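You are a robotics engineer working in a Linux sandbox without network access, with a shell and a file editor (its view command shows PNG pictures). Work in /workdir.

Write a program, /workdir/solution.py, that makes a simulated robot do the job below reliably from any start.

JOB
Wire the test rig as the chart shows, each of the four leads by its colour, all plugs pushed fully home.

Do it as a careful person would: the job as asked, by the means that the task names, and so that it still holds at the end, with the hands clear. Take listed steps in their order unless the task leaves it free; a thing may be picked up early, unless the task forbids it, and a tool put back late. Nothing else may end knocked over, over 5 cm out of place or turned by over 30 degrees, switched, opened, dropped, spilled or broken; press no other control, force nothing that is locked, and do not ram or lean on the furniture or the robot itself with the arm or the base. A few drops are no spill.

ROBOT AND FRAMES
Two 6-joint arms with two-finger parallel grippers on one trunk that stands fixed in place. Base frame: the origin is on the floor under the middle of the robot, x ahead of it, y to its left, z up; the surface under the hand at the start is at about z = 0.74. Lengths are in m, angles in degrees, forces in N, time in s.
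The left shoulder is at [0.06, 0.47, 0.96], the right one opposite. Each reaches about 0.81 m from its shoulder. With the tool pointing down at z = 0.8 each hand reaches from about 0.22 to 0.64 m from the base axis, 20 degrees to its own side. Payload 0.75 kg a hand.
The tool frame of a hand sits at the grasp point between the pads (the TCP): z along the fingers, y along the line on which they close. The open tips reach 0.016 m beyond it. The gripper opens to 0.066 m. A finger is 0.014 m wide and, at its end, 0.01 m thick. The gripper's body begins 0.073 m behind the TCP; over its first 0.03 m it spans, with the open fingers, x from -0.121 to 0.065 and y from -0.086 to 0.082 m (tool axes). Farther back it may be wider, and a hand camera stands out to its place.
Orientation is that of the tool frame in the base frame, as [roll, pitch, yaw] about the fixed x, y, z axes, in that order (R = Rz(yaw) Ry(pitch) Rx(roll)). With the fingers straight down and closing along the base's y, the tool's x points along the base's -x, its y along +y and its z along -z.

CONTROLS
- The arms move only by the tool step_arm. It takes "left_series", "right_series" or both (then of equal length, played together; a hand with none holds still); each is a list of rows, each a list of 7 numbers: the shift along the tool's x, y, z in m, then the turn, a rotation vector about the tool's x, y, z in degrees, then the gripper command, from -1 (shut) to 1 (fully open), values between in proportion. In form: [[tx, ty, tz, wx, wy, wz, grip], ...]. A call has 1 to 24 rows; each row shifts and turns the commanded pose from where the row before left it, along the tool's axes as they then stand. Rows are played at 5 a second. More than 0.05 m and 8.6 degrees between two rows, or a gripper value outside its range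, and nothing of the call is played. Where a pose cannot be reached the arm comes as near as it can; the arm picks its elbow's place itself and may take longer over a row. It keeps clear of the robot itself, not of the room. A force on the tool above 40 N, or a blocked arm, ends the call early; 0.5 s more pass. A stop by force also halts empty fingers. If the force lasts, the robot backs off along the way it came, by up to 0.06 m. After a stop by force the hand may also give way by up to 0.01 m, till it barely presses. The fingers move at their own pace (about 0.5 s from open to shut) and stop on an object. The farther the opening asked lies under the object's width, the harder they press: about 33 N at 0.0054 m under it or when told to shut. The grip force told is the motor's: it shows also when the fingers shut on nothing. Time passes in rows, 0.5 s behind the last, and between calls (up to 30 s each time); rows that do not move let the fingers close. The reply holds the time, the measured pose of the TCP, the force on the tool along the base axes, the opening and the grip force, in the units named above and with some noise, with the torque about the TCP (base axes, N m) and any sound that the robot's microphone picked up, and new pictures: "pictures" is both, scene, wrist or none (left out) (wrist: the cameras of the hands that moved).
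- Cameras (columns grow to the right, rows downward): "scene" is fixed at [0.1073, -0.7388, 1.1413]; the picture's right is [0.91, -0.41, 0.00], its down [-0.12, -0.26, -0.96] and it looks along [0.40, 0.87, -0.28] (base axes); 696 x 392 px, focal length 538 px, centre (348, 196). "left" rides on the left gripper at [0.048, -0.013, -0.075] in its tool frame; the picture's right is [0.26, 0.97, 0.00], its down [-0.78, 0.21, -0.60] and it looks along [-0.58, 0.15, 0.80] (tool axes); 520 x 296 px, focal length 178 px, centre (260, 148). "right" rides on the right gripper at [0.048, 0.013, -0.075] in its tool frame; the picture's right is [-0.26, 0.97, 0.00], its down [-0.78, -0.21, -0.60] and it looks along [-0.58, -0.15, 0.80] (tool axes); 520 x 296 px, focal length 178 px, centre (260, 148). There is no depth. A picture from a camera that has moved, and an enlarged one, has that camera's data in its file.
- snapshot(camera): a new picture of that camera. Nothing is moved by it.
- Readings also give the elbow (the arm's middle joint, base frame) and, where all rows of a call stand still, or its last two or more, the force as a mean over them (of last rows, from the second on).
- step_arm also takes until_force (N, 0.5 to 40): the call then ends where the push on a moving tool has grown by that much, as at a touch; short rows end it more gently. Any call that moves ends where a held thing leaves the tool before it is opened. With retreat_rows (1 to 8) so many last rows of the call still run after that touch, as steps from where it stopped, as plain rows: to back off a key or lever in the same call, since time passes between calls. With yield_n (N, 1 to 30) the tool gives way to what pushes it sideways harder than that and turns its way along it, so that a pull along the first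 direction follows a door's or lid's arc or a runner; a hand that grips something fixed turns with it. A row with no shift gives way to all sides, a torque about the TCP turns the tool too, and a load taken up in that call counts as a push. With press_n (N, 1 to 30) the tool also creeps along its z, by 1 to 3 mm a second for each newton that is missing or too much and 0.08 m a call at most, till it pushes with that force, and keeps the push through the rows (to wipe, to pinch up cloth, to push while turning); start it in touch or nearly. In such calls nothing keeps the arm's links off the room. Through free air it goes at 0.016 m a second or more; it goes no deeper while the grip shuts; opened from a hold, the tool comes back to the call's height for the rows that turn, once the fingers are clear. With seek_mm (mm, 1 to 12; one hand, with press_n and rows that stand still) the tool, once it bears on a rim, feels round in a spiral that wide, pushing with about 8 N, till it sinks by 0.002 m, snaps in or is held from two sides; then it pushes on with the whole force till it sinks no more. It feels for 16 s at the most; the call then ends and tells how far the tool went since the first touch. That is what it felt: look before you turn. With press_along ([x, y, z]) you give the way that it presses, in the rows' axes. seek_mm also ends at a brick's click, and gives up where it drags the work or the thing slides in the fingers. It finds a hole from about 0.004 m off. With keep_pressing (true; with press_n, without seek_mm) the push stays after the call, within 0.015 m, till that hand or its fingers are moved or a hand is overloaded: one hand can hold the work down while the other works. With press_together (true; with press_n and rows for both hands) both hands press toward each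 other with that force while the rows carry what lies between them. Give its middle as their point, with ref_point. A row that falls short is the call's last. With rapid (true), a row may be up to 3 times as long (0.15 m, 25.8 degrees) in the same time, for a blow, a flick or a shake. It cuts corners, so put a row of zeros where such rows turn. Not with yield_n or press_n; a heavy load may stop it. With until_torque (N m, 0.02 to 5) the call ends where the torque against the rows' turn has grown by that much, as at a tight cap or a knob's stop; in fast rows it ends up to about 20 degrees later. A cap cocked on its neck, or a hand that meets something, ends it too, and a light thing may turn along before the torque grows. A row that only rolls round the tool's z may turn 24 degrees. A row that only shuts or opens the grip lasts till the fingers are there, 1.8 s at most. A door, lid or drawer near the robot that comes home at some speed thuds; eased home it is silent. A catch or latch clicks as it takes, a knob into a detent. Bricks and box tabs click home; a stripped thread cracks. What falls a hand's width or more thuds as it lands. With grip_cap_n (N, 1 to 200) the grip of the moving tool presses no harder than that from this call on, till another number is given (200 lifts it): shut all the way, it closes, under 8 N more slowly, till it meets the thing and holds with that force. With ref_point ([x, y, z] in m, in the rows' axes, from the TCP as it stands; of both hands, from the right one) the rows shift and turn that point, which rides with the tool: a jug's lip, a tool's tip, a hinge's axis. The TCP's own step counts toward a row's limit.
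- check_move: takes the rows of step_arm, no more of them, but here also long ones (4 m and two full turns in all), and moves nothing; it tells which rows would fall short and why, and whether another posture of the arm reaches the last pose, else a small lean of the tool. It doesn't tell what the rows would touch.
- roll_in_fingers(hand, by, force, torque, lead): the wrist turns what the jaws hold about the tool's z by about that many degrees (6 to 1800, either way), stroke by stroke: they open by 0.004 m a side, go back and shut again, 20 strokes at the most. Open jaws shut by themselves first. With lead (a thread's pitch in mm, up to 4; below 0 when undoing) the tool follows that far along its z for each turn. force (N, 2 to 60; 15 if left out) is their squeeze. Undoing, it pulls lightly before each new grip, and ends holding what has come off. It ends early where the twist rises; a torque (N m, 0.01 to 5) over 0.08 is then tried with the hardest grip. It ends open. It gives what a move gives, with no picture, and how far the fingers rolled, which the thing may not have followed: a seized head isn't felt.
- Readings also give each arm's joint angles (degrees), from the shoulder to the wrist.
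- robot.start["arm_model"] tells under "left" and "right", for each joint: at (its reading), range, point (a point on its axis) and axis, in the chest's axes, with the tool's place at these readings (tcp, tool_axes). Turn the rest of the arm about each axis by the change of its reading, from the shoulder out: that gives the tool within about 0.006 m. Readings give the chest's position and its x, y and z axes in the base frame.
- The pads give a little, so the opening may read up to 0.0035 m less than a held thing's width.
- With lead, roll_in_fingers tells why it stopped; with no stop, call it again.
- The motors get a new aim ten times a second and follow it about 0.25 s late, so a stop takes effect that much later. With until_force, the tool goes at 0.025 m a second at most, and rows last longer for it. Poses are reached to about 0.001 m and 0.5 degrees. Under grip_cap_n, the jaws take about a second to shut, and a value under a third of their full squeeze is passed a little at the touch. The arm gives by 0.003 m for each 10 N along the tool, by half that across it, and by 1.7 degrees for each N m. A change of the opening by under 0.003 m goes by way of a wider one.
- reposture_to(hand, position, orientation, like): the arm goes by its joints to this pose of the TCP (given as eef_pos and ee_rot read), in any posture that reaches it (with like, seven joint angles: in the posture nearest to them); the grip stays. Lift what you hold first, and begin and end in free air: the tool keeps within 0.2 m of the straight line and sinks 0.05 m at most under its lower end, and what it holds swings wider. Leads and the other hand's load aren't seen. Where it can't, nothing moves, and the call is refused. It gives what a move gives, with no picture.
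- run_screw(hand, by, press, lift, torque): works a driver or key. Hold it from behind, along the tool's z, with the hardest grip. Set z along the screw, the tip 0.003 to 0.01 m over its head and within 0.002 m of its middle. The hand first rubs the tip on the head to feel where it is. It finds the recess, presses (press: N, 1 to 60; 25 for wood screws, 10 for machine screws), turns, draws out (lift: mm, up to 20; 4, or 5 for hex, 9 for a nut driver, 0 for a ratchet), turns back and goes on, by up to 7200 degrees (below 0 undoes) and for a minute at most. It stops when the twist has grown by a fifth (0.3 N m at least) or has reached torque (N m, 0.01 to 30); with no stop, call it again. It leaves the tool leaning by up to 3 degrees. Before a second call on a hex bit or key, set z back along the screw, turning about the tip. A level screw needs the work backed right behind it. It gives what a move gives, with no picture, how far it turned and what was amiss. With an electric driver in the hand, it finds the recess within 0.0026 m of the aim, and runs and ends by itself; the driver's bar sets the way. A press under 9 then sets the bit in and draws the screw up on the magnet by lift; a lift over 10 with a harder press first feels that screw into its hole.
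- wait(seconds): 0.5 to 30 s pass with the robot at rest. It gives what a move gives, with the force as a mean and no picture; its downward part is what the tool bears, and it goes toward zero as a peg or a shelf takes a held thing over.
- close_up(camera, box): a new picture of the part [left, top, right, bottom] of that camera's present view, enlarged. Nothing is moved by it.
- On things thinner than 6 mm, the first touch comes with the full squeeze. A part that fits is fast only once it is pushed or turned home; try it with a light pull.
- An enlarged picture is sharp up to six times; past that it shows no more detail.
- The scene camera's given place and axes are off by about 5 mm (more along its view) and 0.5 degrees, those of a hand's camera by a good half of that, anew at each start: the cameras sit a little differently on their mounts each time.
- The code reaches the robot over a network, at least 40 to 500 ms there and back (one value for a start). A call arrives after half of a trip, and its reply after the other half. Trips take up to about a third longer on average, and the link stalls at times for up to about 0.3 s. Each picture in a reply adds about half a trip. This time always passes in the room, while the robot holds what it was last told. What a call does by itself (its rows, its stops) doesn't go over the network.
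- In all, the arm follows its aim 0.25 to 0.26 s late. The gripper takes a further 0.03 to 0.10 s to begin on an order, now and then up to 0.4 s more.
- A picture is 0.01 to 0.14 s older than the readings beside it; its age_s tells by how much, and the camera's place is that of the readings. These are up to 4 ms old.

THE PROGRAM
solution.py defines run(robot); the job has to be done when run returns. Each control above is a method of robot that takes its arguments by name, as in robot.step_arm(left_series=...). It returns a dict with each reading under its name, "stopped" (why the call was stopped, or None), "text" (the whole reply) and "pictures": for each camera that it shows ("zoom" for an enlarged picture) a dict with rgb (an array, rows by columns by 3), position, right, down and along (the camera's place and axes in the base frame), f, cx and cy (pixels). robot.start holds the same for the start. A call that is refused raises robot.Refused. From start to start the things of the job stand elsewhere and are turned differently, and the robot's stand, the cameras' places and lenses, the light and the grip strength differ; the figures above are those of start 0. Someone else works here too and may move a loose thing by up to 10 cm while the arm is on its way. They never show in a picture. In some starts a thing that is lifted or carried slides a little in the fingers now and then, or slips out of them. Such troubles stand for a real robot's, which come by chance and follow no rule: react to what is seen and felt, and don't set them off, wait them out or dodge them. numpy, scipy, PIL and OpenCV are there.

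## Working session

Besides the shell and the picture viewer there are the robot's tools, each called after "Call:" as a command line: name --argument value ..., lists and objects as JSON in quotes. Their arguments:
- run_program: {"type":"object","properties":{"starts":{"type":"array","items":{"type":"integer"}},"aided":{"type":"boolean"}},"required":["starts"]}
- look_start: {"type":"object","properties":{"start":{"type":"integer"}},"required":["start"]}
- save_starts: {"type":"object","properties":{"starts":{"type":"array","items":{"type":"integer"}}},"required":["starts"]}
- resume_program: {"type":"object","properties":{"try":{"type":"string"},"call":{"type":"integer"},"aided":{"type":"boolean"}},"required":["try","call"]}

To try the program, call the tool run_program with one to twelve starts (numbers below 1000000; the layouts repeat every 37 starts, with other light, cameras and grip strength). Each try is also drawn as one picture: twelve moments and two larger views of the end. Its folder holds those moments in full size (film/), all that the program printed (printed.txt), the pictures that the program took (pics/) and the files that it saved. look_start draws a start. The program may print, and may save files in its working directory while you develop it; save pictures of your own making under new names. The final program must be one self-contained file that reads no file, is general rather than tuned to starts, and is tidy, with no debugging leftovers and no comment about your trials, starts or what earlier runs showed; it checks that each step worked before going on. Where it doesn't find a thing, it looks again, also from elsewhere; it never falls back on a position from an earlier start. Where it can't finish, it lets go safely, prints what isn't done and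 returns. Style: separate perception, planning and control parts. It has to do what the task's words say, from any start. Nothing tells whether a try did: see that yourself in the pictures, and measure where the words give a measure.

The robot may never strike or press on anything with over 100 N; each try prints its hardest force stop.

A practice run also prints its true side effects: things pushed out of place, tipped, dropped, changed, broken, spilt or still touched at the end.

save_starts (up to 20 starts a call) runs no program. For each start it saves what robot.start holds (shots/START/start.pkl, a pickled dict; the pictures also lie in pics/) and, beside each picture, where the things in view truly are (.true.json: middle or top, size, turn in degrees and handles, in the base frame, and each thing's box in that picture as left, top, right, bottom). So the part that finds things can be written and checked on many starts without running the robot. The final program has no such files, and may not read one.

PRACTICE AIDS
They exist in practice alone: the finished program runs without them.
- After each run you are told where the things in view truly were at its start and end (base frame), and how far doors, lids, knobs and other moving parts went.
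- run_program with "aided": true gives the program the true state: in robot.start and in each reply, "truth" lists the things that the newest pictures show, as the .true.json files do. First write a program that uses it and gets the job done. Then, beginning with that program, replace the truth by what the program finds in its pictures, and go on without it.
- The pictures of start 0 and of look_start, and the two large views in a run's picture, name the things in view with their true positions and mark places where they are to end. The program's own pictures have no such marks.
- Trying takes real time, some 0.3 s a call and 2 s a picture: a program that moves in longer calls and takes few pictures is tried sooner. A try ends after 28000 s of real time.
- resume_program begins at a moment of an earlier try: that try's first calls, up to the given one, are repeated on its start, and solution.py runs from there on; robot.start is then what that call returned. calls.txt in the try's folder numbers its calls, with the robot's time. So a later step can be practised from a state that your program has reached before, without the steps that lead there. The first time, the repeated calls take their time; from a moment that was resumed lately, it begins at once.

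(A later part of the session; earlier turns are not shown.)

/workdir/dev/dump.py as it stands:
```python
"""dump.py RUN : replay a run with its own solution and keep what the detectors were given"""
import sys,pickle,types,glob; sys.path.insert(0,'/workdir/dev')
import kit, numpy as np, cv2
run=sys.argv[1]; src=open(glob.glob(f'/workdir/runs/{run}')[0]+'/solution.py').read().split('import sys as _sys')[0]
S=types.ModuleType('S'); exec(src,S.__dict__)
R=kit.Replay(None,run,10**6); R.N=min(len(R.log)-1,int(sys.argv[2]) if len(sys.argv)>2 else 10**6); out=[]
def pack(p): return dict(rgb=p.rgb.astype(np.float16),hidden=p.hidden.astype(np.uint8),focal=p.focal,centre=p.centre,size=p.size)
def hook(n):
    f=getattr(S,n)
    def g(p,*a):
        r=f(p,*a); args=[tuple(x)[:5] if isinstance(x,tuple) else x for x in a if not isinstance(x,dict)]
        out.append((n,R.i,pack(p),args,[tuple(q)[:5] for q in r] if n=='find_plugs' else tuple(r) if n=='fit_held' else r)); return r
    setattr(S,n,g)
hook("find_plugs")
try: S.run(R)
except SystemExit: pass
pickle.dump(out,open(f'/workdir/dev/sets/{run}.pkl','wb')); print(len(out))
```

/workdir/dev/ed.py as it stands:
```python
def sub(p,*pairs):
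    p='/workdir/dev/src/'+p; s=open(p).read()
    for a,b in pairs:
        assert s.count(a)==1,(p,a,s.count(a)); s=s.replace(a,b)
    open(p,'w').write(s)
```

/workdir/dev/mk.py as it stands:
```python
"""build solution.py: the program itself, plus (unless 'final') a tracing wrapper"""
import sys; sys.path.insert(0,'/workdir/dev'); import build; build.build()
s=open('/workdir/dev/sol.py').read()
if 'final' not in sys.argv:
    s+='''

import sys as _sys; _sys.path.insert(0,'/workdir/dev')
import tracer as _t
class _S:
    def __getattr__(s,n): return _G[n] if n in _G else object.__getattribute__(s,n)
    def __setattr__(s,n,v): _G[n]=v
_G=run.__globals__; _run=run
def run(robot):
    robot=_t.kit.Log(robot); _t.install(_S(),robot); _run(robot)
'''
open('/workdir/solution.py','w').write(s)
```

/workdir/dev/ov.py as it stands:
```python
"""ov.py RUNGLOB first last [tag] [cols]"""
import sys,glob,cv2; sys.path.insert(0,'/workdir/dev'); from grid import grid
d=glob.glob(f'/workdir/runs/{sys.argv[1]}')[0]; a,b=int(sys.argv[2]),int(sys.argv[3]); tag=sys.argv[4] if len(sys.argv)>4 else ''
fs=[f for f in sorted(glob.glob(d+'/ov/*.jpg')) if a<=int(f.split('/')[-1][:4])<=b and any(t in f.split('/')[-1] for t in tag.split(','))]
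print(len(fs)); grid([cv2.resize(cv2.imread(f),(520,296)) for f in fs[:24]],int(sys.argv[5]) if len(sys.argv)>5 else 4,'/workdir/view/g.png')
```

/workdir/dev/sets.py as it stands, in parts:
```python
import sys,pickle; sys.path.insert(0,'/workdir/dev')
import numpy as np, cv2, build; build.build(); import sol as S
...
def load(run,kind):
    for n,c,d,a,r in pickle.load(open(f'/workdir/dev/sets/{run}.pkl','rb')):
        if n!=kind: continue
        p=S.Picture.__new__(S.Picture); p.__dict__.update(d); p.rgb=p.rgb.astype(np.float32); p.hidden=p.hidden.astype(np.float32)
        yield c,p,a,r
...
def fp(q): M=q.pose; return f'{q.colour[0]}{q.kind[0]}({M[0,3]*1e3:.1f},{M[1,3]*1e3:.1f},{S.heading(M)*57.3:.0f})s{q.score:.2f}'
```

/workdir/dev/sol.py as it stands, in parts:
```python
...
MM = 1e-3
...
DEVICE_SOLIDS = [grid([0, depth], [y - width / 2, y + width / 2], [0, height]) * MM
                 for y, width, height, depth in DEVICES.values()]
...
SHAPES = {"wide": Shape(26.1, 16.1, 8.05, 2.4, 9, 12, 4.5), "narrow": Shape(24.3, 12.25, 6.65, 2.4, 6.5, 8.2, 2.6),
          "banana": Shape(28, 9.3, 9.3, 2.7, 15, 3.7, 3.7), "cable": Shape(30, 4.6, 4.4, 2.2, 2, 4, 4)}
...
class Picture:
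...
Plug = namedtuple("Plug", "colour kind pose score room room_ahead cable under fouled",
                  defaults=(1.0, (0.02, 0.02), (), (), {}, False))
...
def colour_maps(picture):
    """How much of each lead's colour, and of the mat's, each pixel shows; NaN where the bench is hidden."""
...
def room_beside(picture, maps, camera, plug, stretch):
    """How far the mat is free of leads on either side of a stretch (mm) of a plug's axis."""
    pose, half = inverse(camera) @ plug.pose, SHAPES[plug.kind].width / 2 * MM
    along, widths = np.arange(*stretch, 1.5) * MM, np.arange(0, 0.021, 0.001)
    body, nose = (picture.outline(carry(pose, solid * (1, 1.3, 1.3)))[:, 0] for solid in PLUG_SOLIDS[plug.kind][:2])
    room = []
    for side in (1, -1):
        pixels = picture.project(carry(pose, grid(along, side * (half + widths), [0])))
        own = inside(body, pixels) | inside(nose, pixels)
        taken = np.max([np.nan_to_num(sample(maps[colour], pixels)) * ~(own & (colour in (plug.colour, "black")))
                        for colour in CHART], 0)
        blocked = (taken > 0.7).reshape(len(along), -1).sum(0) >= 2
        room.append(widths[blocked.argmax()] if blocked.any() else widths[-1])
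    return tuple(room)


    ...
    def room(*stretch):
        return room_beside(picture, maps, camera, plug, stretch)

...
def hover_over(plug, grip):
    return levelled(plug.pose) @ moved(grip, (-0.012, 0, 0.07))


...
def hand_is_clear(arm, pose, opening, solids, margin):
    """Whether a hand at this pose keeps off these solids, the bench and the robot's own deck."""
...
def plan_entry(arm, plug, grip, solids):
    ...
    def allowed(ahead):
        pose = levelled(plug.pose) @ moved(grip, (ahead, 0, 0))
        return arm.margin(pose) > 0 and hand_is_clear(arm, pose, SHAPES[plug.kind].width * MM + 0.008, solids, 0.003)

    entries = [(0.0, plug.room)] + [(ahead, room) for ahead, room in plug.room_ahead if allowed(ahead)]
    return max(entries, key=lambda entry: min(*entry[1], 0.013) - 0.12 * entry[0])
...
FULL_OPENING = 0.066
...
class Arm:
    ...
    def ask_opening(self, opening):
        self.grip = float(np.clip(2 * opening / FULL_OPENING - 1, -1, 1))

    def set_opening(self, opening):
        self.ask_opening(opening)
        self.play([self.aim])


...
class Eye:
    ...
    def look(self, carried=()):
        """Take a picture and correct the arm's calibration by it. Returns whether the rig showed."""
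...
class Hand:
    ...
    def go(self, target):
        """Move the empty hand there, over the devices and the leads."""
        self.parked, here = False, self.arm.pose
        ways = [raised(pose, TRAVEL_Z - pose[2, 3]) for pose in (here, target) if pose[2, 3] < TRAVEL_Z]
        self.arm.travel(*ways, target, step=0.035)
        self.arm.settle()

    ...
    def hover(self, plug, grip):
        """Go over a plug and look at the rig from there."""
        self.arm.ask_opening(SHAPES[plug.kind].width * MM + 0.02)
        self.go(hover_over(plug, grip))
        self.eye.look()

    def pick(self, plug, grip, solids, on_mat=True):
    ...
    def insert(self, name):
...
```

```bash
cd /workdir; python dev/ov.py 036_start235 16 35 fit_rig 3; grep -c . /dev/null; for d in runs/036_* runs/032_*; do python - "$d" <<'EOF'
import sys,re
L=open(sys.argv[1]+'/trace.txt').read().split('\n'); bad=[]; last=None
for l in L:
    m=re.match(r'(c\d+) +loc ([\d.]+) (\d+)',l)
    if m:
        s,n=float(m[2]),int(m[3]); ok=s>0.55 and n>50
        last=(m[1],s,n,ok or (last and last[3] and int(m[1][1:])-int(last[0][1:])<=1))
    if '= look_closer' in l and last and not last[3]: bad.append(last[:3])
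if bad: print(sys.argv[1][5:],bad)
EOF
done
```

```text
8
0
036_start226 [('c368', 0.88, 35)]
036_start235 [('c18', 0.42, 41)]
032_start163 [('c16', 0.89, 40)]
032_start200 [('c16', 0.97, 33)]
```

View /workdir/view/g.png

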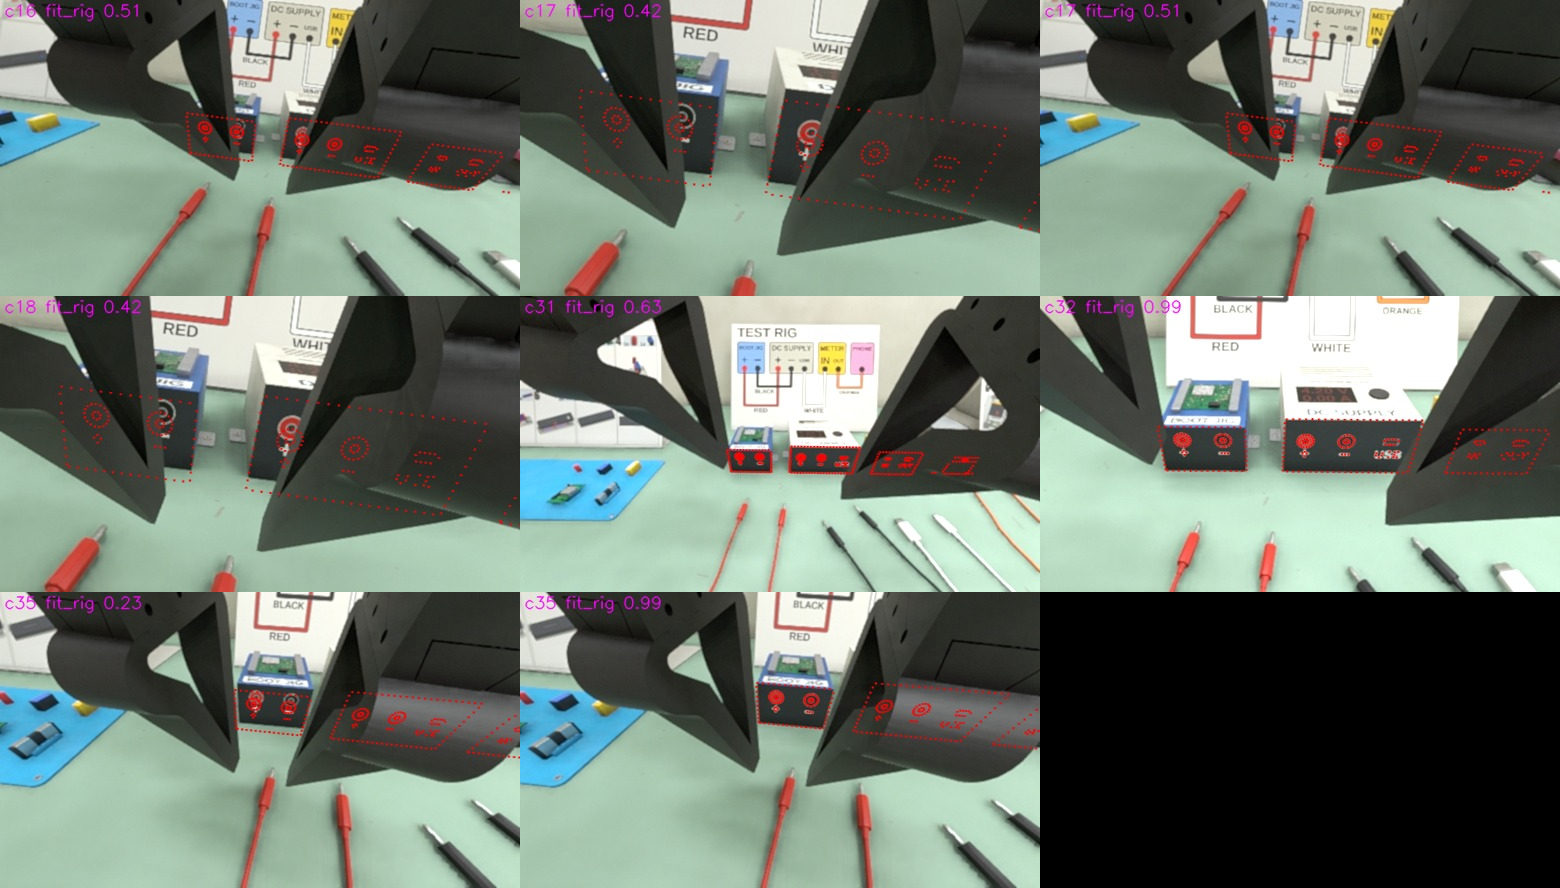

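```bash
cd /workdir/dev; cat > /tmp/e4.py <<'EOF'
import sys; sys.path.insert(0,'/workdir/dev')
from ed import sub
sub('o_hand.py',
('''        """Go over a plug and look at the rig from there."""
        self.arm.ask_opening(SHAPES[plug.kind].width * MM + 0.02)
        self.go(hover_over(plug, grip))
        self.eye.look()
''','''        """Go over a plug and look at the rig from there; again with the fingers wide open if they hide it."""
        arm = self.arm
        arm.ask_opening(SHAPES[plug.kind].width * MM + 0.02)
        self.go(hover_over(plug, grip))
        if not self.eye.look() and hand_is_clear(arm, arm.pose, FULL_OPENING, DEVICE_SOLIDS, 0.008):
            arm.set_opening(FULL_OPENING)
            self.eye.look()
'''))
sub('l_plan.py',("SHAPES[plug.kind].width * MM + 0.008, solids, 0.003)\n\n    entries","SHAPES[plug.kind].width * MM + 0.008, solids, 0.007)\n\n    entries"))
sub('e_plugs.py',
('''    """How far the mat is free of leads on either side of a stretch (mm) of a plug's axis."""
''','''    """How far the mat is free of leads on either side of a stretch (mm) of a plug's axis.

    What is narrower than a cable, such as the plug's own shadow, does not count.
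    """
'''),
("np.arange(0, 0.021, 0.001)","np.arange(0, 0.0225, 0.001)"),
('''        blocked = (taken > 0.7).reshape(len(along), -1).sum(0) >= 2
        room.append(widths[blocked.argmax()] if blocked.any() else widths[-1])
''','''        taken = (taken > 0.7).reshape(len(along), -1)
        blocked = (taken[:, :-2] & taken[:, 2:]).sum(0) >= 2
        room.append(widths[blocked.argmax()] if blocked.any() else widths[-3])
'''))
EOF
cp sol.py /tmp/sol_old.py; python /tmp/e4.py; ls sets; cat > t23.py <<'EOF'
from sets import *
import types,glob,os
O=types.ModuleType('O'); exec(open('/tmp/sol_old.py').read(),O.__dict__)
n=0
for f in sorted(glob.glob('sets/03*.pkl')+glob.glob('sets/029*.pkl')):
  run=os.path.basename(f)[:-4]
  for c,p,a,r in load(run,'find_plugs'):
    if not r: continue
    maps=S.colour_maps(p)
    for t in r:
        q=S.Plug(*t)
        if q.score<0.8: continue
        n+=1
        for st in (S.GRIPPED,(-7,S.SHAPES[q.kind].nose+4)):
            o,w=O.room_beside(p,maps,a[0],q,st),S.room_beside(p,maps,a[0],q,st)
            if np.abs(np.array(o)-w).max()>0.0025 and (st is S.GRIPPED or min(o)<0.0015): print(run,c,int(p.focal),fp(q),'grip' if st is S.GRIPPED else 'nose',np.round(np.array(o)*1e3),np.round(np.array(w)*1e3))
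print(n)
EOF
python t23.py | head -70
```

```text
022_start0.pkl
022_start12.pkl
022_start17.pkl
022_start2.pkl
022_start24.pkl
022_start32.pkl
022_start7.pkl
022_start9.pkl
030_start89.pkl
036_start232.pkl
036_start235.pkl
030_start89 185 533 rb(-51.1,156.1,-32)s1.00 grip [ 2. 20.] [20. 20.]
036_start232 16 533 rb(-30.4,123.1,-36)s1.00 grip [ 2. 20.] [20. 20.]
036_start232 29 533 rb(-30.5,123.1,-36)s1.00 grip [ 2. 20.] [20. 20.]
036_start235 36 533 rb(-83.6,140.4,-8)s1.00 grip [ 2. 20.] [20. 20.]
77
```

```bash
cd /workdir/dev; (python dump.py 032_start135 410 & python dump.py 032_start113 300; wait; python dump.py 032_start163 400 & python dump.py 036_start223 450; wait) 2>&1 | tail -4; python t23.py | head -50
```

```text
16
18
DC SUPPLY USB: the plug is not in the fingers
25
030_start89 185 533 rb(-51.1,156.1,-32)s1.00 grip [ 2. 20.] [20. 20.]
032_start113 5 356 bb(-90.4,-26.4,-30)s0.91 grip [ 2. 20.] [ 7. 20.]
032_start113 59 533 bb(-89.9,-25.8,-31)s0.80 grip [ 2. 20.] [ 8. 20.]
032_start113 224 536 bb(-43.2,84.8,-21)s0.83 grip [ 2. 20.] [20. 20.]
032_start163 205 533 rb(-51.2,155.9,-32)s1.00 grip [ 2. 20.] [20. 20.]
036_start223 119 356 bb(-54.0,-57.1,11)s0.86 grip [ 3. 20.] [20. 20.]
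036_start232 16 533 rb(-30.4,123.1,-36)s1.00 grip [ 2. 20.] [20. 20.]
036_start232 29 533 rb(-30.5,123.1,-36)s1.00 grip [ 2. 20.] [20. 20.]
036_start235 36 533 rb(-83.6,140.4,-8)s1.00 grip [ 2. 20.] [20. 20.]
195
```

```bash
cd /workdir; python dev/mk.py; cp -r dev/src dev/src_037
```

```text
(no output)
```

Call:
run_program --starts '[238,239,240,241,242,243,244,245,246,247,248,250]'

```text
start 238: the program ran to its end; ended at 440 s after 382 calls; force stops 0; side effects: none; picture: runs/037_start238/film.png
truly, at the start (base frame, m): red test lead middle [0.372, 0.238, 0.743]; red banana plug middle [0.446, 0.325, 0.745], turned -57.0 degrees; red banana plug middle [0.481, 0.272, 0.745], turned -57.0 degrees; black test lead middle [0.334, 0.139, 0.743]; black banana plug middle [0.445, 0.114, 0.745], turned -119.0 degrees; black banana plug middle [0.414, 0.058, 0.745], turned -119.0 degrees; white test lead middle [0.342, 0.006, 0.742]; white wide plug middle [0.452, 0.008, 0.744], turned -106.0 degrees; white narrow plug middle [0.434, -0.054, 0.743], turned -106.0 degrees; orange test lead middle [0.263, -0.084, 0.742]; orange wide plug middle [0.373, -0.093, 0.744], turned -111.0 degrees; orange narrow plug middle [0.35, -0.152, 0.743], turned -112.0 degrees; black contact bar middle [0.435, 0.49, 0.751], turned -90.0 degrees; small mid-frame middle [0.421, -0.386, 0.754], turned -90.0 degrees; yellow torch module middle [0.5, 0.49, 0.751], turned -90.0 degrees
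truly, at the end (base frame, m): red test lead middle [0.389, 0.215, 0.761]; red banana plug middle [0.494, 0.275, 0.78], turned -90.0 degrees; red banana plug middle [0.494, 0.154, 0.78], turned -90.0 degrees; black test lead middle [0.389, 0.175, 0.762]; black banana plug middle [0.494, 0.235, 0.78], turned -90.0 degrees; black banana plug middle [0.494, 0.114, 0.78], turned -90.0 degrees; white test lead middle [0.389, 0.027, 0.762]; white wide plug middle [0.492, 0.07, 0.78], turned -90.0 degrees; white narrow plug middle [0.492, -0.015, 0.78], turned -90.0 degrees; orange test lead middle [0.39, -0.111, 0.762]; orange wide plug middle [0.492, -0.056, 0.781], turned -90.0 degrees; orange narrow plug middle [0.492, -0.165, 0.78], turned -90.0 degrees; small mid-frame middle [0.421, -0.386, 0.754], turned -90.0 degrees; pocketed screen frame middle [0.421, -0.478, 0.754], turned -90.0 degrees; yellow-banded battery middle [0.567, -0.386, 0.753], turned -90.0 degrees; blue back cover middle [0.571, -0.478, 0.755], turned -90.0 degrees
All eight plugs are home.

start 239: the program ran to its end; ended at 461 s after 405 calls; force stops 0; side effects: none; picture: runs/037_start239/film.png
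truly, at the start (base frame, m): red test lead middle [0.248, 0.142, 0.743]; red banana plug middle [0.359, 0.171, 0.745], turned -91.0 degrees; red banana plug middle [0.357, 0.107, 0.745], turned -91.0 degrees; black test lead middle [0.351, 0.121, 0.743]; black banana plug middle [0.437, 0.203, 0.745], turned -73.0 degrees; black banana plug middle [0.456, 0.142, 0.745], turned -73.0 degrees; white test lead middle [0.344, -0.064, 0.742]; white wide plug middle [0.429, 0.008, 0.744], turned -66.0 degrees; white narrow plug middle [0.454, -0.05, 0.743], turned -66.0 degrees; orange test lead middle [0.369, -0.219, 0.742]; orange wide plug middle [0.461, -0.157, 0.744], turned -73.0 degrees; orange narrow plug middle [0.48, -0.218, 0.743], turned -73.0 degrees; black contact bar middle [0.435, 0.49, 0.751], turned -90.0 degrees; yellow torch module middle [0.5, 0.49, 0.751], turned -90.0 degrees; green charger board middle [0.435, 0.56, 0.755], turned -90.0 degrees; blue charge display middle [0.5, 0.55, 0.75], turned -90.0 degrees
truly, at the end (base frame, m): red test lead middle [0.389, 0.216, 0.761]; red banana plug middle [0.494, 0.275, 0.78], turned -90.0 degrees; red banana plug middle [0.494, 0.154, 0.78], turned -90.0 degrees; black test lead middle [0.392, 0.159, 0.761]; black banana plug middle [0.494, 0.235, 0.78], turned -90.0 degrees; black banana plug middle [0.494, 0.114, 0.78], turned -90.0 degrees; white test lead middle [0.389, 0.028, 0.762]; white wide plug middle [0.493, 0.07, 0.78], turned -90.0 degrees; white narrow plug middle [0.492, -0.016, 0.78], turned -90.0 degrees; orange test lead middle [0.39, -0.11, 0.762]; orange wide plug middle [0.493, -0.056, 0.78], turned -90.0 degrees; orange narrow plug middle [0.492, -0.165, 0.78], turned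 -90.0 degrees; small mid-frame middle [0.421, -0.386, 0.754], turned -90.0 degrees; pocketed screen frame middle [0.421, -0.478, 0.754], turned -90.0 degrees; yellow-banded battery middle [0.567, -0.386, 0.753], turned -90.0 degrees; blue back cover middle [0.571, -0.478, 0.755], turned -90.0 degrees
All eight plugs are home.

start 240: the program ran to its end; ended at 453 s after 384 calls; force stops 0; side effects: none; picture: runs/037_start240/film.png
truly, at the start (base frame, m): red test lead middle [0.262, 0.207, 0.743]; red banana plug middle [0.375, 0.223, 0.745], turned -99.0 degrees; red banana plug middle [0.366, 0.159, 0.745], turned -99.0 degrees; black test lead middle [0.359, 0.146, 0.742]; black banana plug middle [0.476, 0.166, 0.745], turned -123.0 degrees; black banana plug middle [0.441, 0.112, 0.745], turned -123.0 degrees; white test lead middle [0.299, -0.103, 0.742]; white wide plug middle [0.399, -0.056, 0.744], turned -82.0 degrees; white narrow plug middle [0.408, -0.12, 0.743], turned -82.0 degrees; orange test lead middle [0.27, -0.21, 0.742]; orange wide plug middle [0.378, -0.183, 0.744], turned -93.0 degrees; orange narrow plug middle [0.375, -0.247, 0.743], turned -93.0 degrees; black contact bar middle [0.435, 0.44, 0.751], turned -90.0 degrees; yellow torch module middle [0.5, 0.44, 0.751], turned -90.0 degrees; green charger board middle [0.435, 0.51, 0.755], turned -90.0 degrees; small mid-frame middle [0.421, -0.436, 0.754], turned -90.0 degrees
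truly, at the end (base frame, m): red test lead middle [0.389, 0.164, 0.761]; red banana plug middle [0.494, 0.225, 0.78], turned -90.0 degrees; red banana plug middle [0.494, 0.104, 0.78], turned -90.0 degrees; black test lead middle [0.403, 0.093, 0.762]; black banana plug middle [0.494, 0.185, 0.78], turned -91.0 degrees; black banana plug middle [0.494, 0.064, 0.78], turned -90.0 degrees; white test lead middle [0.389, -0.021, 0.761]; white wide plug middle [0.492, 0.021, 0.78], turned -90.0 degrees; white narrow plug middle [0.492, -0.066, 0.78], turned -90.0 degrees; orange test lead middle [0.39, -0.159, 0.762]; orange wide plug middle [0.493, -0.106, 0.78], turned -90.0 degrees; orange narrow plug middle [0.492, -0.215, 0.78], turned -90.0 degrees; small mid-frame middle [0.421, -0.436, 0.754], turned -90.0 degrees; black contact bar middle [0.435, 0.44, 0.751], turned -90.0 degrees; pocketed screen frame middle [0.421, -0.528, 0.754], turned -90.0 degrees; green charger board middle [0.435, 0.51, 0.755], turned -90.0 degrees
All eight plugs are home.

start 241: the program ran to its end; ended at 462 s after 429 calls; force stops 0; side effects: none; picture: runs/037_start241/film.png
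truly, at the start (base frame, m): red test lead middle [0.415, 0.418, 0.743]; red banana plug middle [0.528, 0.437, 0.745], turned -97.0 degrees; red banana plug middle [0.52, 0.373, 0.745], turned -97.0 degrees; black test lead middle [0.393, 0.202, 0.743]; black banana plug middle [0.499, 0.244, 0.745], turned -84.0 degrees; black banana plug middle [0.506, 0.181, 0.745], turned -84.0 degrees; white test lead middle [0.41, 0.025, 0.742]; white wide plug middle [0.498, 0.093, 0.744], turned -69.0 degrees; white narrow plug middle [0.52, 0.032, 0.743], turned -69.0 degrees; orange test lead middle [0.322, -0.024, 0.743]; orange wide plug middle [0.424, 0.019, 0.745], turned -83.0 degrees; orange narrow plug middle [0.43, -0.044, 0.743], turned -84.0 degrees; small mid-frame middle [0.471, -0.286, 0.754], turned -90.0 degrees; yellow-banded battery middle [0.617, -0.286, 0.753], turned -90.0 degrees
truly, at the end (base frame, m): red test lead middle [0.438, 0.314, 0.762]; red banana plug middle [0.544, 0.375, 0.78], turned -90.0 degrees; red banana plug middle [0.544, 0.254, 0.78], turned -91.0 degrees; black test lead middle [0.439, 0.275, 0.761]; black banana plug middle [0.544, 0.335, 0.78], turned -90.0 degrees; black banana plug middle [0.544, 0.214, 0.78], turned -90.0 degrees; white test lead middle [0.439, 0.128, 0.761]; white wide plug middle [0.543, 0.17, 0.78], turned -90.0 degrees; white narrow plug middle [0.542, 0.084, 0.78], turned -90.0 degrees; orange test lead middle [0.44, -0.011, 0.761]; orange wide plug middle [0.543, 0.044, 0.78], turned -90.0 degrees; orange narrow plug middle [0.542, -0.065, 0.779], turned -90.0 degrees; pocketed screen frame middle [0.471, -0.378, 0.754], turned -90.0 degrees; small mid-frame middle [0.471, -0.286, 0.754],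 turned -90.0 degrees; blue back cover middle [0.621, -0.378, 0.755], turned -90.0 degrees; yellow-banded battery middle [0.617, -0.286, 0.753], turned -90.0 degrees
All eight plugs are home.

start 242: the program ran to its end; ended at 463 s after 427 calls; force stops 1, the hardest at 40 N; side effects: none; picture: runs/037_start242/film.png
truly, at the start (base frame, m): red test lead middle [0.358, 0.184, 0.743]; red banana plug middle [0.471, 0.173, 0.745], turned -112.0 degrees; red banana plug middle [0.447, 0.113, 0.745], turned -112.0 degrees; black test lead middle [0.345, -0.015, 0.743]; black banana plug middle [0.427, 0.065, 0.745], turned -62.0 degrees; black banana plug middle [0.457, 0.008, 0.745], turned -62.0 degrees; white test lead middle [0.314, -0.127, 0.742]; white wide plug middle [0.394, -0.051, 0.744], turned -62.0 degrees; white narrow plug middle [0.423, -0.108, 0.743], turned -63.0 degrees; orange test lead middle [0.365, -0.207, 0.742]; orange wide plug middle [0.475, -0.189, 0.744], turned -98.0 degrees; orange narrow plug middle [0.466, -0.253, 0.743], turned -98.0 degrees; black contact bar middle [0.435, 0.39, 0.751], turned -90.0 degrees; yellow torch module middle [0.5, 0.39, 0.751], turned -90.0 degrees; green charger board middle [0.435, 0.46, 0.755], turned -90.0 degrees; blue charge display middle [0.5, 0.45, 0.75], turned -90.0 degrees
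truly, at the end (base frame, m): red test lead middle [0.389, 0.116, 0.762]; red banana plug middle [0.494, 0.175, 0.78], turned -90.0 degrees; red banana plug middle [0.494, 0.054, 0.78], turned -90.0 degrees; black test lead middle [0.389, 0.072, 0.761]; black banana plug middle [0.494, 0.135, 0.78], turned -90.0 degrees; black banana plug middle [0.494, 0.014, 0.78], turned -90.0 degrees; white test lead middle [0.389, -0.073, 0.762]; white wide plug middle [0.492, -0.029, 0.78], turned -90.0 degrees; white narrow plug middle [0.492, -0.116, 0.78], turned -90.0 degrees; orange test lead middle [0.39, -0.211, 0.762]; orange wide plug middle [0.493, -0.156, 0.78], turned -90.0 degrees; orange narrow plug middle [0.492, -0.265, 0.78], turned -90.0 degrees; black contact bar middle [0.435, 0.39, 0.751], turned -90.0 degrees; green charger board middle [0.435, 0.46, 0.755], turned -90.0 degrees; small mid-frame middle [0.421, -0.486, 0.754], turned -90.0 degrees; yellow torch module middle [0.5, 0.39, 0.751], turned -90.0 degrees
All eight plugs are home.

start 243: the program ran to its end; ended at 469 s after 415 calls; force stops 1, the hardest at 40 N; side effects: none; picture: runs/037_start243/film.png
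truly, at the start (base frame, m): red test lead middle [0.401, 0.394, 0.743]; red banana plug middle [0.507, 0.435, 0.745], turned -86.0 degrees; red banana plug middle [0.512, 0.371, 0.745], turned -86.0 degrees; black test lead middle [0.339, 0.255, 0.743]; black banana plug middle [0.452, 0.27, 0.745], turned -99.0 degrees; black banana plug middle [0.442, 0.206, 0.745], turned -99.0 degrees; white test lead middle [0.391, 0.147, 0.742]; white wide plug middle [0.502, 0.142, 0.744], turned -109.0 degrees; white narrow plug middle [0.48, 0.082, 0.743], turned -109.0 degrees; orange test lead middle [0.431, -0.042, 0.742]; orange wide plug middle [0.512, 0.034, 0.744], turned -64.0 degrees; orange narrow plug middle [0.54, -0.024, 0.743], turned -64.0 degrees; black contact bar middle [0.485, 0.59, 0.751], turned -90.0 degrees; small mid-frame middle [0.471, -0.286, 0.754], turned -90.0 degrees; yellow torch module middle [0.55, 0.59, 0.751], turned -90.0 degrees; green charger board middle [0.485, 0.66, 0.755], turned -90.0 degrees
truly, at the end (base frame, m): red test lead middle [0.438, 0.313, 0.762]; red banana plug middle [0.544, 0.375, 0.78], turned -90.0 degrees; red banana plug middle [0.544, 0.254, 0.78], turned -90.0 degrees; black test lead middle [0.439, 0.274, 0.761]; black banana plug middle [0.544, 0.335, 0.78], turned -90.0 degrees; black banana plug middle [0.544, 0.214, 0.78], turned -90.0 degrees; white test lead middle [0.439, 0.128, 0.762]; white wide plug middle [0.543, 0.17, 0.78], turned -90.0 degrees; white narrow plug middle [0.542, 0.084, 0.78], turned -90.0 degrees; orange test lead middle [0.439, -0.009, 0.76]; orange wide plug middle [0.543, 0.044, 0.78], turned -90.0 degrees; orange narrow plug middle [0.542, -0.064, 0.778], turned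 -90.0 degrees; pocketed screen frame middle [0.471, -0.378, 0.754], turned -90.0 degrees; small mid-frame middle [0.471, -0.286, 0.754], turned -90.0 degrees; black contact bar middle [0.485, 0.59, 0.751], turned -90.0 degrees; green charger board middle [0.485, 0.66, 0.755], turned -90.0 degrees
All eight plugs are home.

start 244: the program ran to its end; ended at 530 s after 451 calls; force stops 1, the hardest at 40 N; side effects: none; picture: runs/037_start244/film.png
truly, at the start (base frame, m): red test lead middle [0.348, 0.353, 0.743]; red banana plug middle [0.46, 0.33, 0.745], turned -118.0 degrees; red banana plug middle [0.43, 0.274, 0.745], turned -118.0 degrees; black test lead middle [0.272, 0.168, 0.743]; black banana plug middle [0.381, 0.199, 0.745], turned -90.0 degrees; black banana plug middle [0.381, 0.135, 0.745], turned -90.0 degrees; white test lead middle [0.275, 0.003, 0.742]; white wide plug middle [0.378, 0.046, 0.744], turned -84.0 degrees; white narrow plug middle [0.384, -0.018, 0.743], turned -84.0 degrees; orange test lead middle [0.235, -0.108, 0.742]; orange wide plug middle [0.326, -0.043, 0.744], turned -71.0 degrees; orange narrow plug middle [0.346, -0.103, 0.743], turned -71.0 degrees; small mid-frame middle [0.421, -0.336, 0.754], turned -90.0 degrees; black contact bar middle [0.435, 0.54, 0.751], turned -90.0 degrees; yellow torch module middle [0.5, 0.54, 0.751], turned -90.0 degrees; yellow-banded battery middle [0.567, -0.336, 0.753], turned -90.0 degrees
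truly, at the end (base frame, m): red test lead middle [0.389, 0.266, 0.762]; red banana plug middle [0.494, 0.325, 0.78], turned -90.0 degrees; red banana plug middle [0.494, 0.204, 0.78], turned -90.0 degrees; black test lead middle [0.389, 0.222, 0.761]; black banana plug middle [0.494, 0.285, 0.78], turned -90.0 degrees; black banana plug middle [0.494, 0.164, 0.78], turned -90.0 degrees; white test lead middle [0.389, 0.075, 0.761]; white wide plug middle [0.492, 0.12, 0.78], turned -90.0 degrees; white narrow plug middle [0.492, 0.034, 0.779], turned -90.0 degrees; orange test lead middle [0.39, -0.061, 0.762]; orange wide plug middle [0.493, -0.006, 0.78], turned -90.0 degrees; orange narrow plug middle [0.492, -0.115, 0.78], turned -90.0 degrees; pocketed screen frame middle [0.421, -0.428, 0.754], turned -90.0 degrees; small mid-frame middle [0.421, -0.336, 0.754], turned -90.0 degrees; blue back cover middle [0.571, -0.428, 0.755], turned -90.0 degrees; yellow-banded battery middle [0.567, -0.336, 0.753], turned -90.0 degrees
All eight plugs are home.

start 245: the program ran to its end; ended at 1403 s after 991 calls; force stops 0; side effects: none; picture: runs/037_start245/film.png
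truly, at the start (base frame, m): red test lead middle [0.277, 0.275, 0.743]; red banana plug middle [0.373, 0.337, 0.745], turned -73.0 degrees; red banana plug middle [0.391, 0.276, 0.745], turned -73.0 degrees; black test lead middle [0.28, 0.173, 0.743]; black banana plug middle [0.379, 0.229, 0.745], turned -77.0 degrees; black banana plug middle [0.394, 0.167, 0.745], turned -77.0 degrees; white test lead middle [0.282, 0.083, 0.742]; white wide plug middle [0.391, 0.102, 0.744], turned -97.0 degrees; white narrow plug middle [0.383, 0.038, 0.743], turned -97.0 degrees; orange test lead middle [0.371, -0.004, 0.742]; orange wide plug middle [0.478, 0.026, 0.744], turned -91.0 degrees; orange narrow plug middle [0.476, -0.038, 0.743], turned -91.0 degrees; small mid-frame middle [0.421, -0.286, 0.754], turned -90.0 degrees; black contact bar middle [0.435, 0.59, 0.751], turned -90.0 degrees; yellow torch module middle [0.5, 0.59, 0.751], turned -90.0 degrees; pocketed screen frame middle [0.421, -0.378, 0.754], turned -90.0 degrees
truly, at the end (base frame, m): red test lead middle [0.389, 0.316, 0.761]; red banana plug middle [0.494, 0.375, 0.78], turned -90.0 degrees; red banana plug middle [0.494, 0.254, 0.78], turned -90.0 degrees; black test lead middle [0.389, 0.276, 0.762]; black banana plug middle [0.494, 0.335, 0.78], turned -90.0 degrees; black banana plug middle [0.494, 0.214, 0.78], turned -90.0 degrees; white test lead middle [0.302, 0.092, 0.742]; white wide plug middle [0.394, 0.108, 0.744], turned -104.0 degrees; white narrow plug middle [0.42, 0.077, 0.743], turned -90.0 degrees; orange test lead middle [0.36, -0.058, 0.752]; orange wide plug middle [0.401, 0.046, 0.744], turned -53.0 degrees; orange narrow plug middle [0.492, -0.065, 0.78],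 turned -90.0 degrees; pocketed screen frame middle [0.421, -0.378, 0.754], turned -90.0 degrees; small mid-frame middle [0.421, -0.286, 0.754], turned -90.0 degrees; black contact bar middle [0.435, 0.59, 0.751], turned -90.0 degrees; yellow torch module middle [0.5, 0.59, 0.751], turned -90.0 degrees
DC SUPPLY USB: the plug is not where it was seen
METER OUT: the plug is not where it was seen
METER OUT: the plug is not where it was seen
METER OUT: no hand reaches the plug
METER OUT: no hand reaches the plug
METER OUT: the plug is not where it was seen
METER OUT: the plug is not where it was seen
METER IN: the plug is not where it was seen
METER OUT: no hand reaches the plug
Not done: DC SUPPLY USB, METER IN, METER OUT

start 246: the program ran to its end; ended at 502 s after 455 calls; force stops 0; side effects: none; picture: runs/037_start246/film.png
truly, at the start (base frame, m): red test lead middle [0.314, 0.138, 0.743]; red banana plug middle [0.421, 0.177, 0.745], turned -86.0 degrees; red banana plug middle [0.425, 0.113, 0.745], turned -86.0 degrees; black test lead middle [0.313, 0.108, 0.743]; black banana plug middle [0.421, 0.149, 0.745], turned -86.0 degrees; black banana plug middle [0.425, 0.085, 0.745], turned -87.0 degrees; white test lead middle [0.305, -0.004, 0.742]; white wide plug middle [0.414, 0.014, 0.744], turned -97.0 degrees; white narrow plug middle [0.406, -0.049, 0.743], turned -97.0 degrees; orange test lead middle [0.365, -0.19, 0.742]; orange wide plug middle [0.454, -0.124, 0.744], turned -70.0 degrees; orange narrow plug middle [0.476, -0.184, 0.743], turned -70.0 degrees; black contact bar middle [0.435, 0.49, 0.751], turned -90.0 degrees; small mid-frame middle [0.421, -0.386, 0.754], turned -90.0 degrees; yellow torch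 module middle [0.5, 0.49, 0.751], turned -90.0 degrees; green charger board middle [0.435, 0.56, 0.755], turned -90.0 degrees
truly, at the end (base frame, m): red test lead middle [0.389, 0.216, 0.761]; red banana plug middle [0.494, 0.275, 0.78], turned -90.0 degrees; red banana plug middle [0.494, 0.154, 0.78], turned -90.0 degrees; black test lead middle [0.389, 0.176, 0.762]; black banana plug middle [0.494, 0.235, 0.78], turned -90.0 degrees; black banana plug middle [0.494, 0.114, 0.78], turned -90.0 degrees; white test lead middle [0.389, 0.028, 0.761]; white wide plug middle [0.493, 0.07, 0.78], turned -90.0 degrees; white narrow plug middle [0.492, -0.016, 0.78], turned -90.0 degrees; orange test lead middle [0.39, -0.111, 0.762]; orange wide plug middle [0.493, -0.056, 0.78], turned -90.0 degrees; orange narrow plug middle [0.492, -0.165, 0.78], turned -90.0 degrees; small mid-frame middle [0.421, -0.386, 0.754], turned -90.0 degrees; pocketed screen frame middle [0.421, -0.478, 0.754], turned -90.0 degrees; black contact bar middle [0.435, 0.49, 0.751], turned -90.0 degrees; green charger board middle [0.435, 0.56, 0.755], turned -90.0 degrees
DC SUPPLY +: the plug has slid too far in the fingers
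All eight plugs are home.

start 247: the program ran to its end; ended at 526 s after 405 calls; force stops 0; side effects: none; picture: runs/037_start247/film.png
truly, at the start (base frame, m): red test lead middle [0.268, 0.237, 0.744]; red banana plug middle [0.382, 0.23, 0.745], turned -112.0 degrees; red banana plug middle [0.36, 0.169, 0.745], turned -109.0 degrees; black test lead middle [0.365, 0.256, 0.743]; black banana plug middle [0.481, 0.246, 0.745], turned -111.0 degrees; black banana plug middle [0.454, 0.187, 0.745], turned -111.0 degrees; white test lead middle [0.32, 0.037, 0.742]; white wide plug middle [0.431, 0.048, 0.744], turned -101.0 degrees; white narrow plug middle [0.418, -0.015, 0.743], turned -101.0 degrees; orange test lead middle [0.318, -0.126, 0.742]; orange wide plug middle [0.426, -0.1, 0.744], turned -93.0 degrees; orange narrow plug middle [0.422, -0.163, 0.743], turned -93.0 degrees; small mid-frame middle [0.421, -0.386, 0.754], turned -90.0 degrees; black contact bar middle [0.435, 0.49, 0.751], turned -90.0 degrees; yellow-banded battery middle [0.567, -0.386, 0.753], turned -90.0 degrees; wiring chart middle [0.761, -0.04, 0.873], turned -86.0 degrees
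truly, at the end (base frame, m): red test lead middle [0.393, 0.198, 0.763]; red banana plug middle [0.495, 0.275, 0.78], turned -90.0 degrees; red banana plug middle [0.494, 0.154, 0.78], turned -90.0 degrees; black test lead middle [0.389, 0.176, 0.763]; black banana plug middle [0.495, 0.235, 0.78], turned -90.0 degrees; black banana plug middle [0.494, 0.114, 0.78], turned -90.0 degrees; white test lead middle [0.389, 0.026, 0.762]; white wide plug middle [0.493, 0.07, 0.78], turned -90.0 degrees; white narrow plug middle [0.492, -0.016, 0.78], turned -90.0 degrees; orange test lead middle [0.39, -0.111, 0.762]; orange wide plug middle [0.493, -0.056, 0.78], turned -90.0 degrees; orange narrow plug middle [0.492, -0.165, 0.78], turned -90.0 degrees; small mid-frame middle [0.421, -0.386, 0.754], turned -90.0 degrees; pocketed screen frame middle [0.421, -0.478, 0.754], turned -90.0 degrees; yellow-banded battery middle [0.567, -0.386, 0.753], turned -90.0 degrees; blue back cover middle [0.571, -0.478, 0.755], turned -90.0 degrees
All eight plugs are home.

start 248: the program ran to its end; ended at 486 s after 373 calls; force stops 0; side effects: none; picture: runs/037_start248/film.png
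truly, at the start (base frame, m): red test lead middle [0.218, 0.131, 0.743]; red banana plug middle [0.326, 0.169, 0.745], turned -87.0 degrees; red banana plug middle [0.329, 0.105, 0.745], turned -87.0 degrees; black test lead middle [0.305, 0.086, 0.742]; black banana plug middle [0.415, 0.124, 0.745], turned -116.0 degrees; black banana plug middle [0.387, 0.066, 0.745], turned -116.0 degrees; white test lead middle [0.229, -0.087, 0.742]; white wide plug middle [0.337, -0.058, 0.744], turned -92.0 degrees; white narrow plug middle [0.333, -0.119, 0.743], turned -94.0 degrees; orange test lead middle [0.303, -0.111, 0.743]; orange wide plug middle [0.415, -0.13, 0.744], turned -117.0 degrees; orange narrow plug middle [0.381, -0.186, 0.743], turned -112.0 degrees; small mid-frame middle [0.371, -0.486, 0.754], turned -90.0 degrees
truly, at the end (base frame, m): red test lead middle [0.339, 0.115, 0.761]; red banana plug middle [0.444, 0.175, 0.78], turned -90.0 degrees; red banana plug middle [0.444, 0.054, 0.78], turned -90.0 degrees; black test lead middle [0.356, 0.041, 0.761]; black banana plug middle [0.444, 0.135, 0.78], turned -90.0 degrees; black banana plug middle [0.444, 0.014, 0.78], turned -90.0 degrees; white test lead middle [0.339, -0.074, 0.761]; white wide plug middle [0.443, -0.029, 0.78], turned -90.0 degrees; white narrow plug middle [0.442, -0.116, 0.78], turned -90.0 degrees; orange test lead middle [0.34, -0.211, 0.762]; orange wide plug middle [0.443, -0.156, 0.78], turned -90.0 degrees; orange narrow plug middle [0.442, -0.265, 0.78], turned -90.0 degrees; small mid-frame middle [0.371, -0.486, 0.754], turned -90.0 degrees; pocketed screen frame middle [0.371, -0.578, 0.754], turned -90.0 degrees; yellow-banded battery middle [0.517,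 -0.486, 0.753], turned -90.0 degrees; blue back cover middle [0.521, -0.578, 0.755], turned -90.0 degrees
All eight plugs are home.

start 250: the program ran to its end; ended at 611 s after 415 calls; force stops 0; side effects: none; picture: runs/037_start250/film.png
truly, at the start (base frame, m): red test lead middle [0.321, 0.269, 0.743]; red banana plug middle [0.423, 0.319, 0.745], turned -80.0 degrees; red banana plug middle [0.434, 0.255, 0.745], turned -80.0 degrees; black test lead middle [0.331, 0.093, 0.743]; black banana plug middle [0.442, 0.119, 0.745], turned -93.0 degrees; black banana plug middle [0.439, 0.055, 0.745], turned -93.0 degrees; white test lead middle [0.301, -0.074, 0.742]; white wide plug middle [0.39, -0.007, 0.744], turned -70.0 degrees; white narrow plug middle [0.41, -0.067, 0.743], turned -73.0 degrees; orange test lead middle [0.283, -0.135, 0.744]; orange wide plug middle [0.393, -0.116, 0.744], turned -95.0 degrees; orange narrow plug middle [0.383, -0.18, 0.743], turned -97.0 degrees; black contact bar middle [0.435, 0.49, 0.751], turned -90.0 degrees; green charger board middle [0.435, 0.56, 0.755], turned -90.0 degrees
truly, at the end (base frame, m): red test lead middle [0.389, 0.214, 0.761]; red banana plug middle [0.494, 0.275, 0.78], turned -90.0 degrees; red banana plug middle [0.494, 0.154, 0.78], turned -90.0 degrees; black test lead middle [0.389, 0.175, 0.762]; black banana plug middle [0.494, 0.235, 0.78], turned -90.0 degrees; black banana plug middle [0.494, 0.114, 0.78], turned -91.0 degrees; white test lead middle [0.389, 0.029, 0.76]; white wide plug middle [0.493, 0.07, 0.78], turned -90.0 degrees; white narrow plug middle [0.492, -0.016, 0.778], turned -90.0 degrees; orange test lead middle [0.39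, -0.111, 0.762]; orange wide plug middle [0.492, -0.056, 0.781], turned -90.0 degrees; orange narrow plug middle [0.492, -0.165, 0.78], turned -90.0 degrees; small mid-frame middle [0.421, -0.386, 0.754], turned -90.0 degrees; pocketed screen frame middle [0.421, -0.478, 0.754], turned -90.0 degrees; yellow-banded battery middle [0.567, -0.386, 0.753], turned -90.0 degrees; blue back cover middle [0.571, -0.478, 0.755], turned -90.0 degrees
All eight plugs are home.
```

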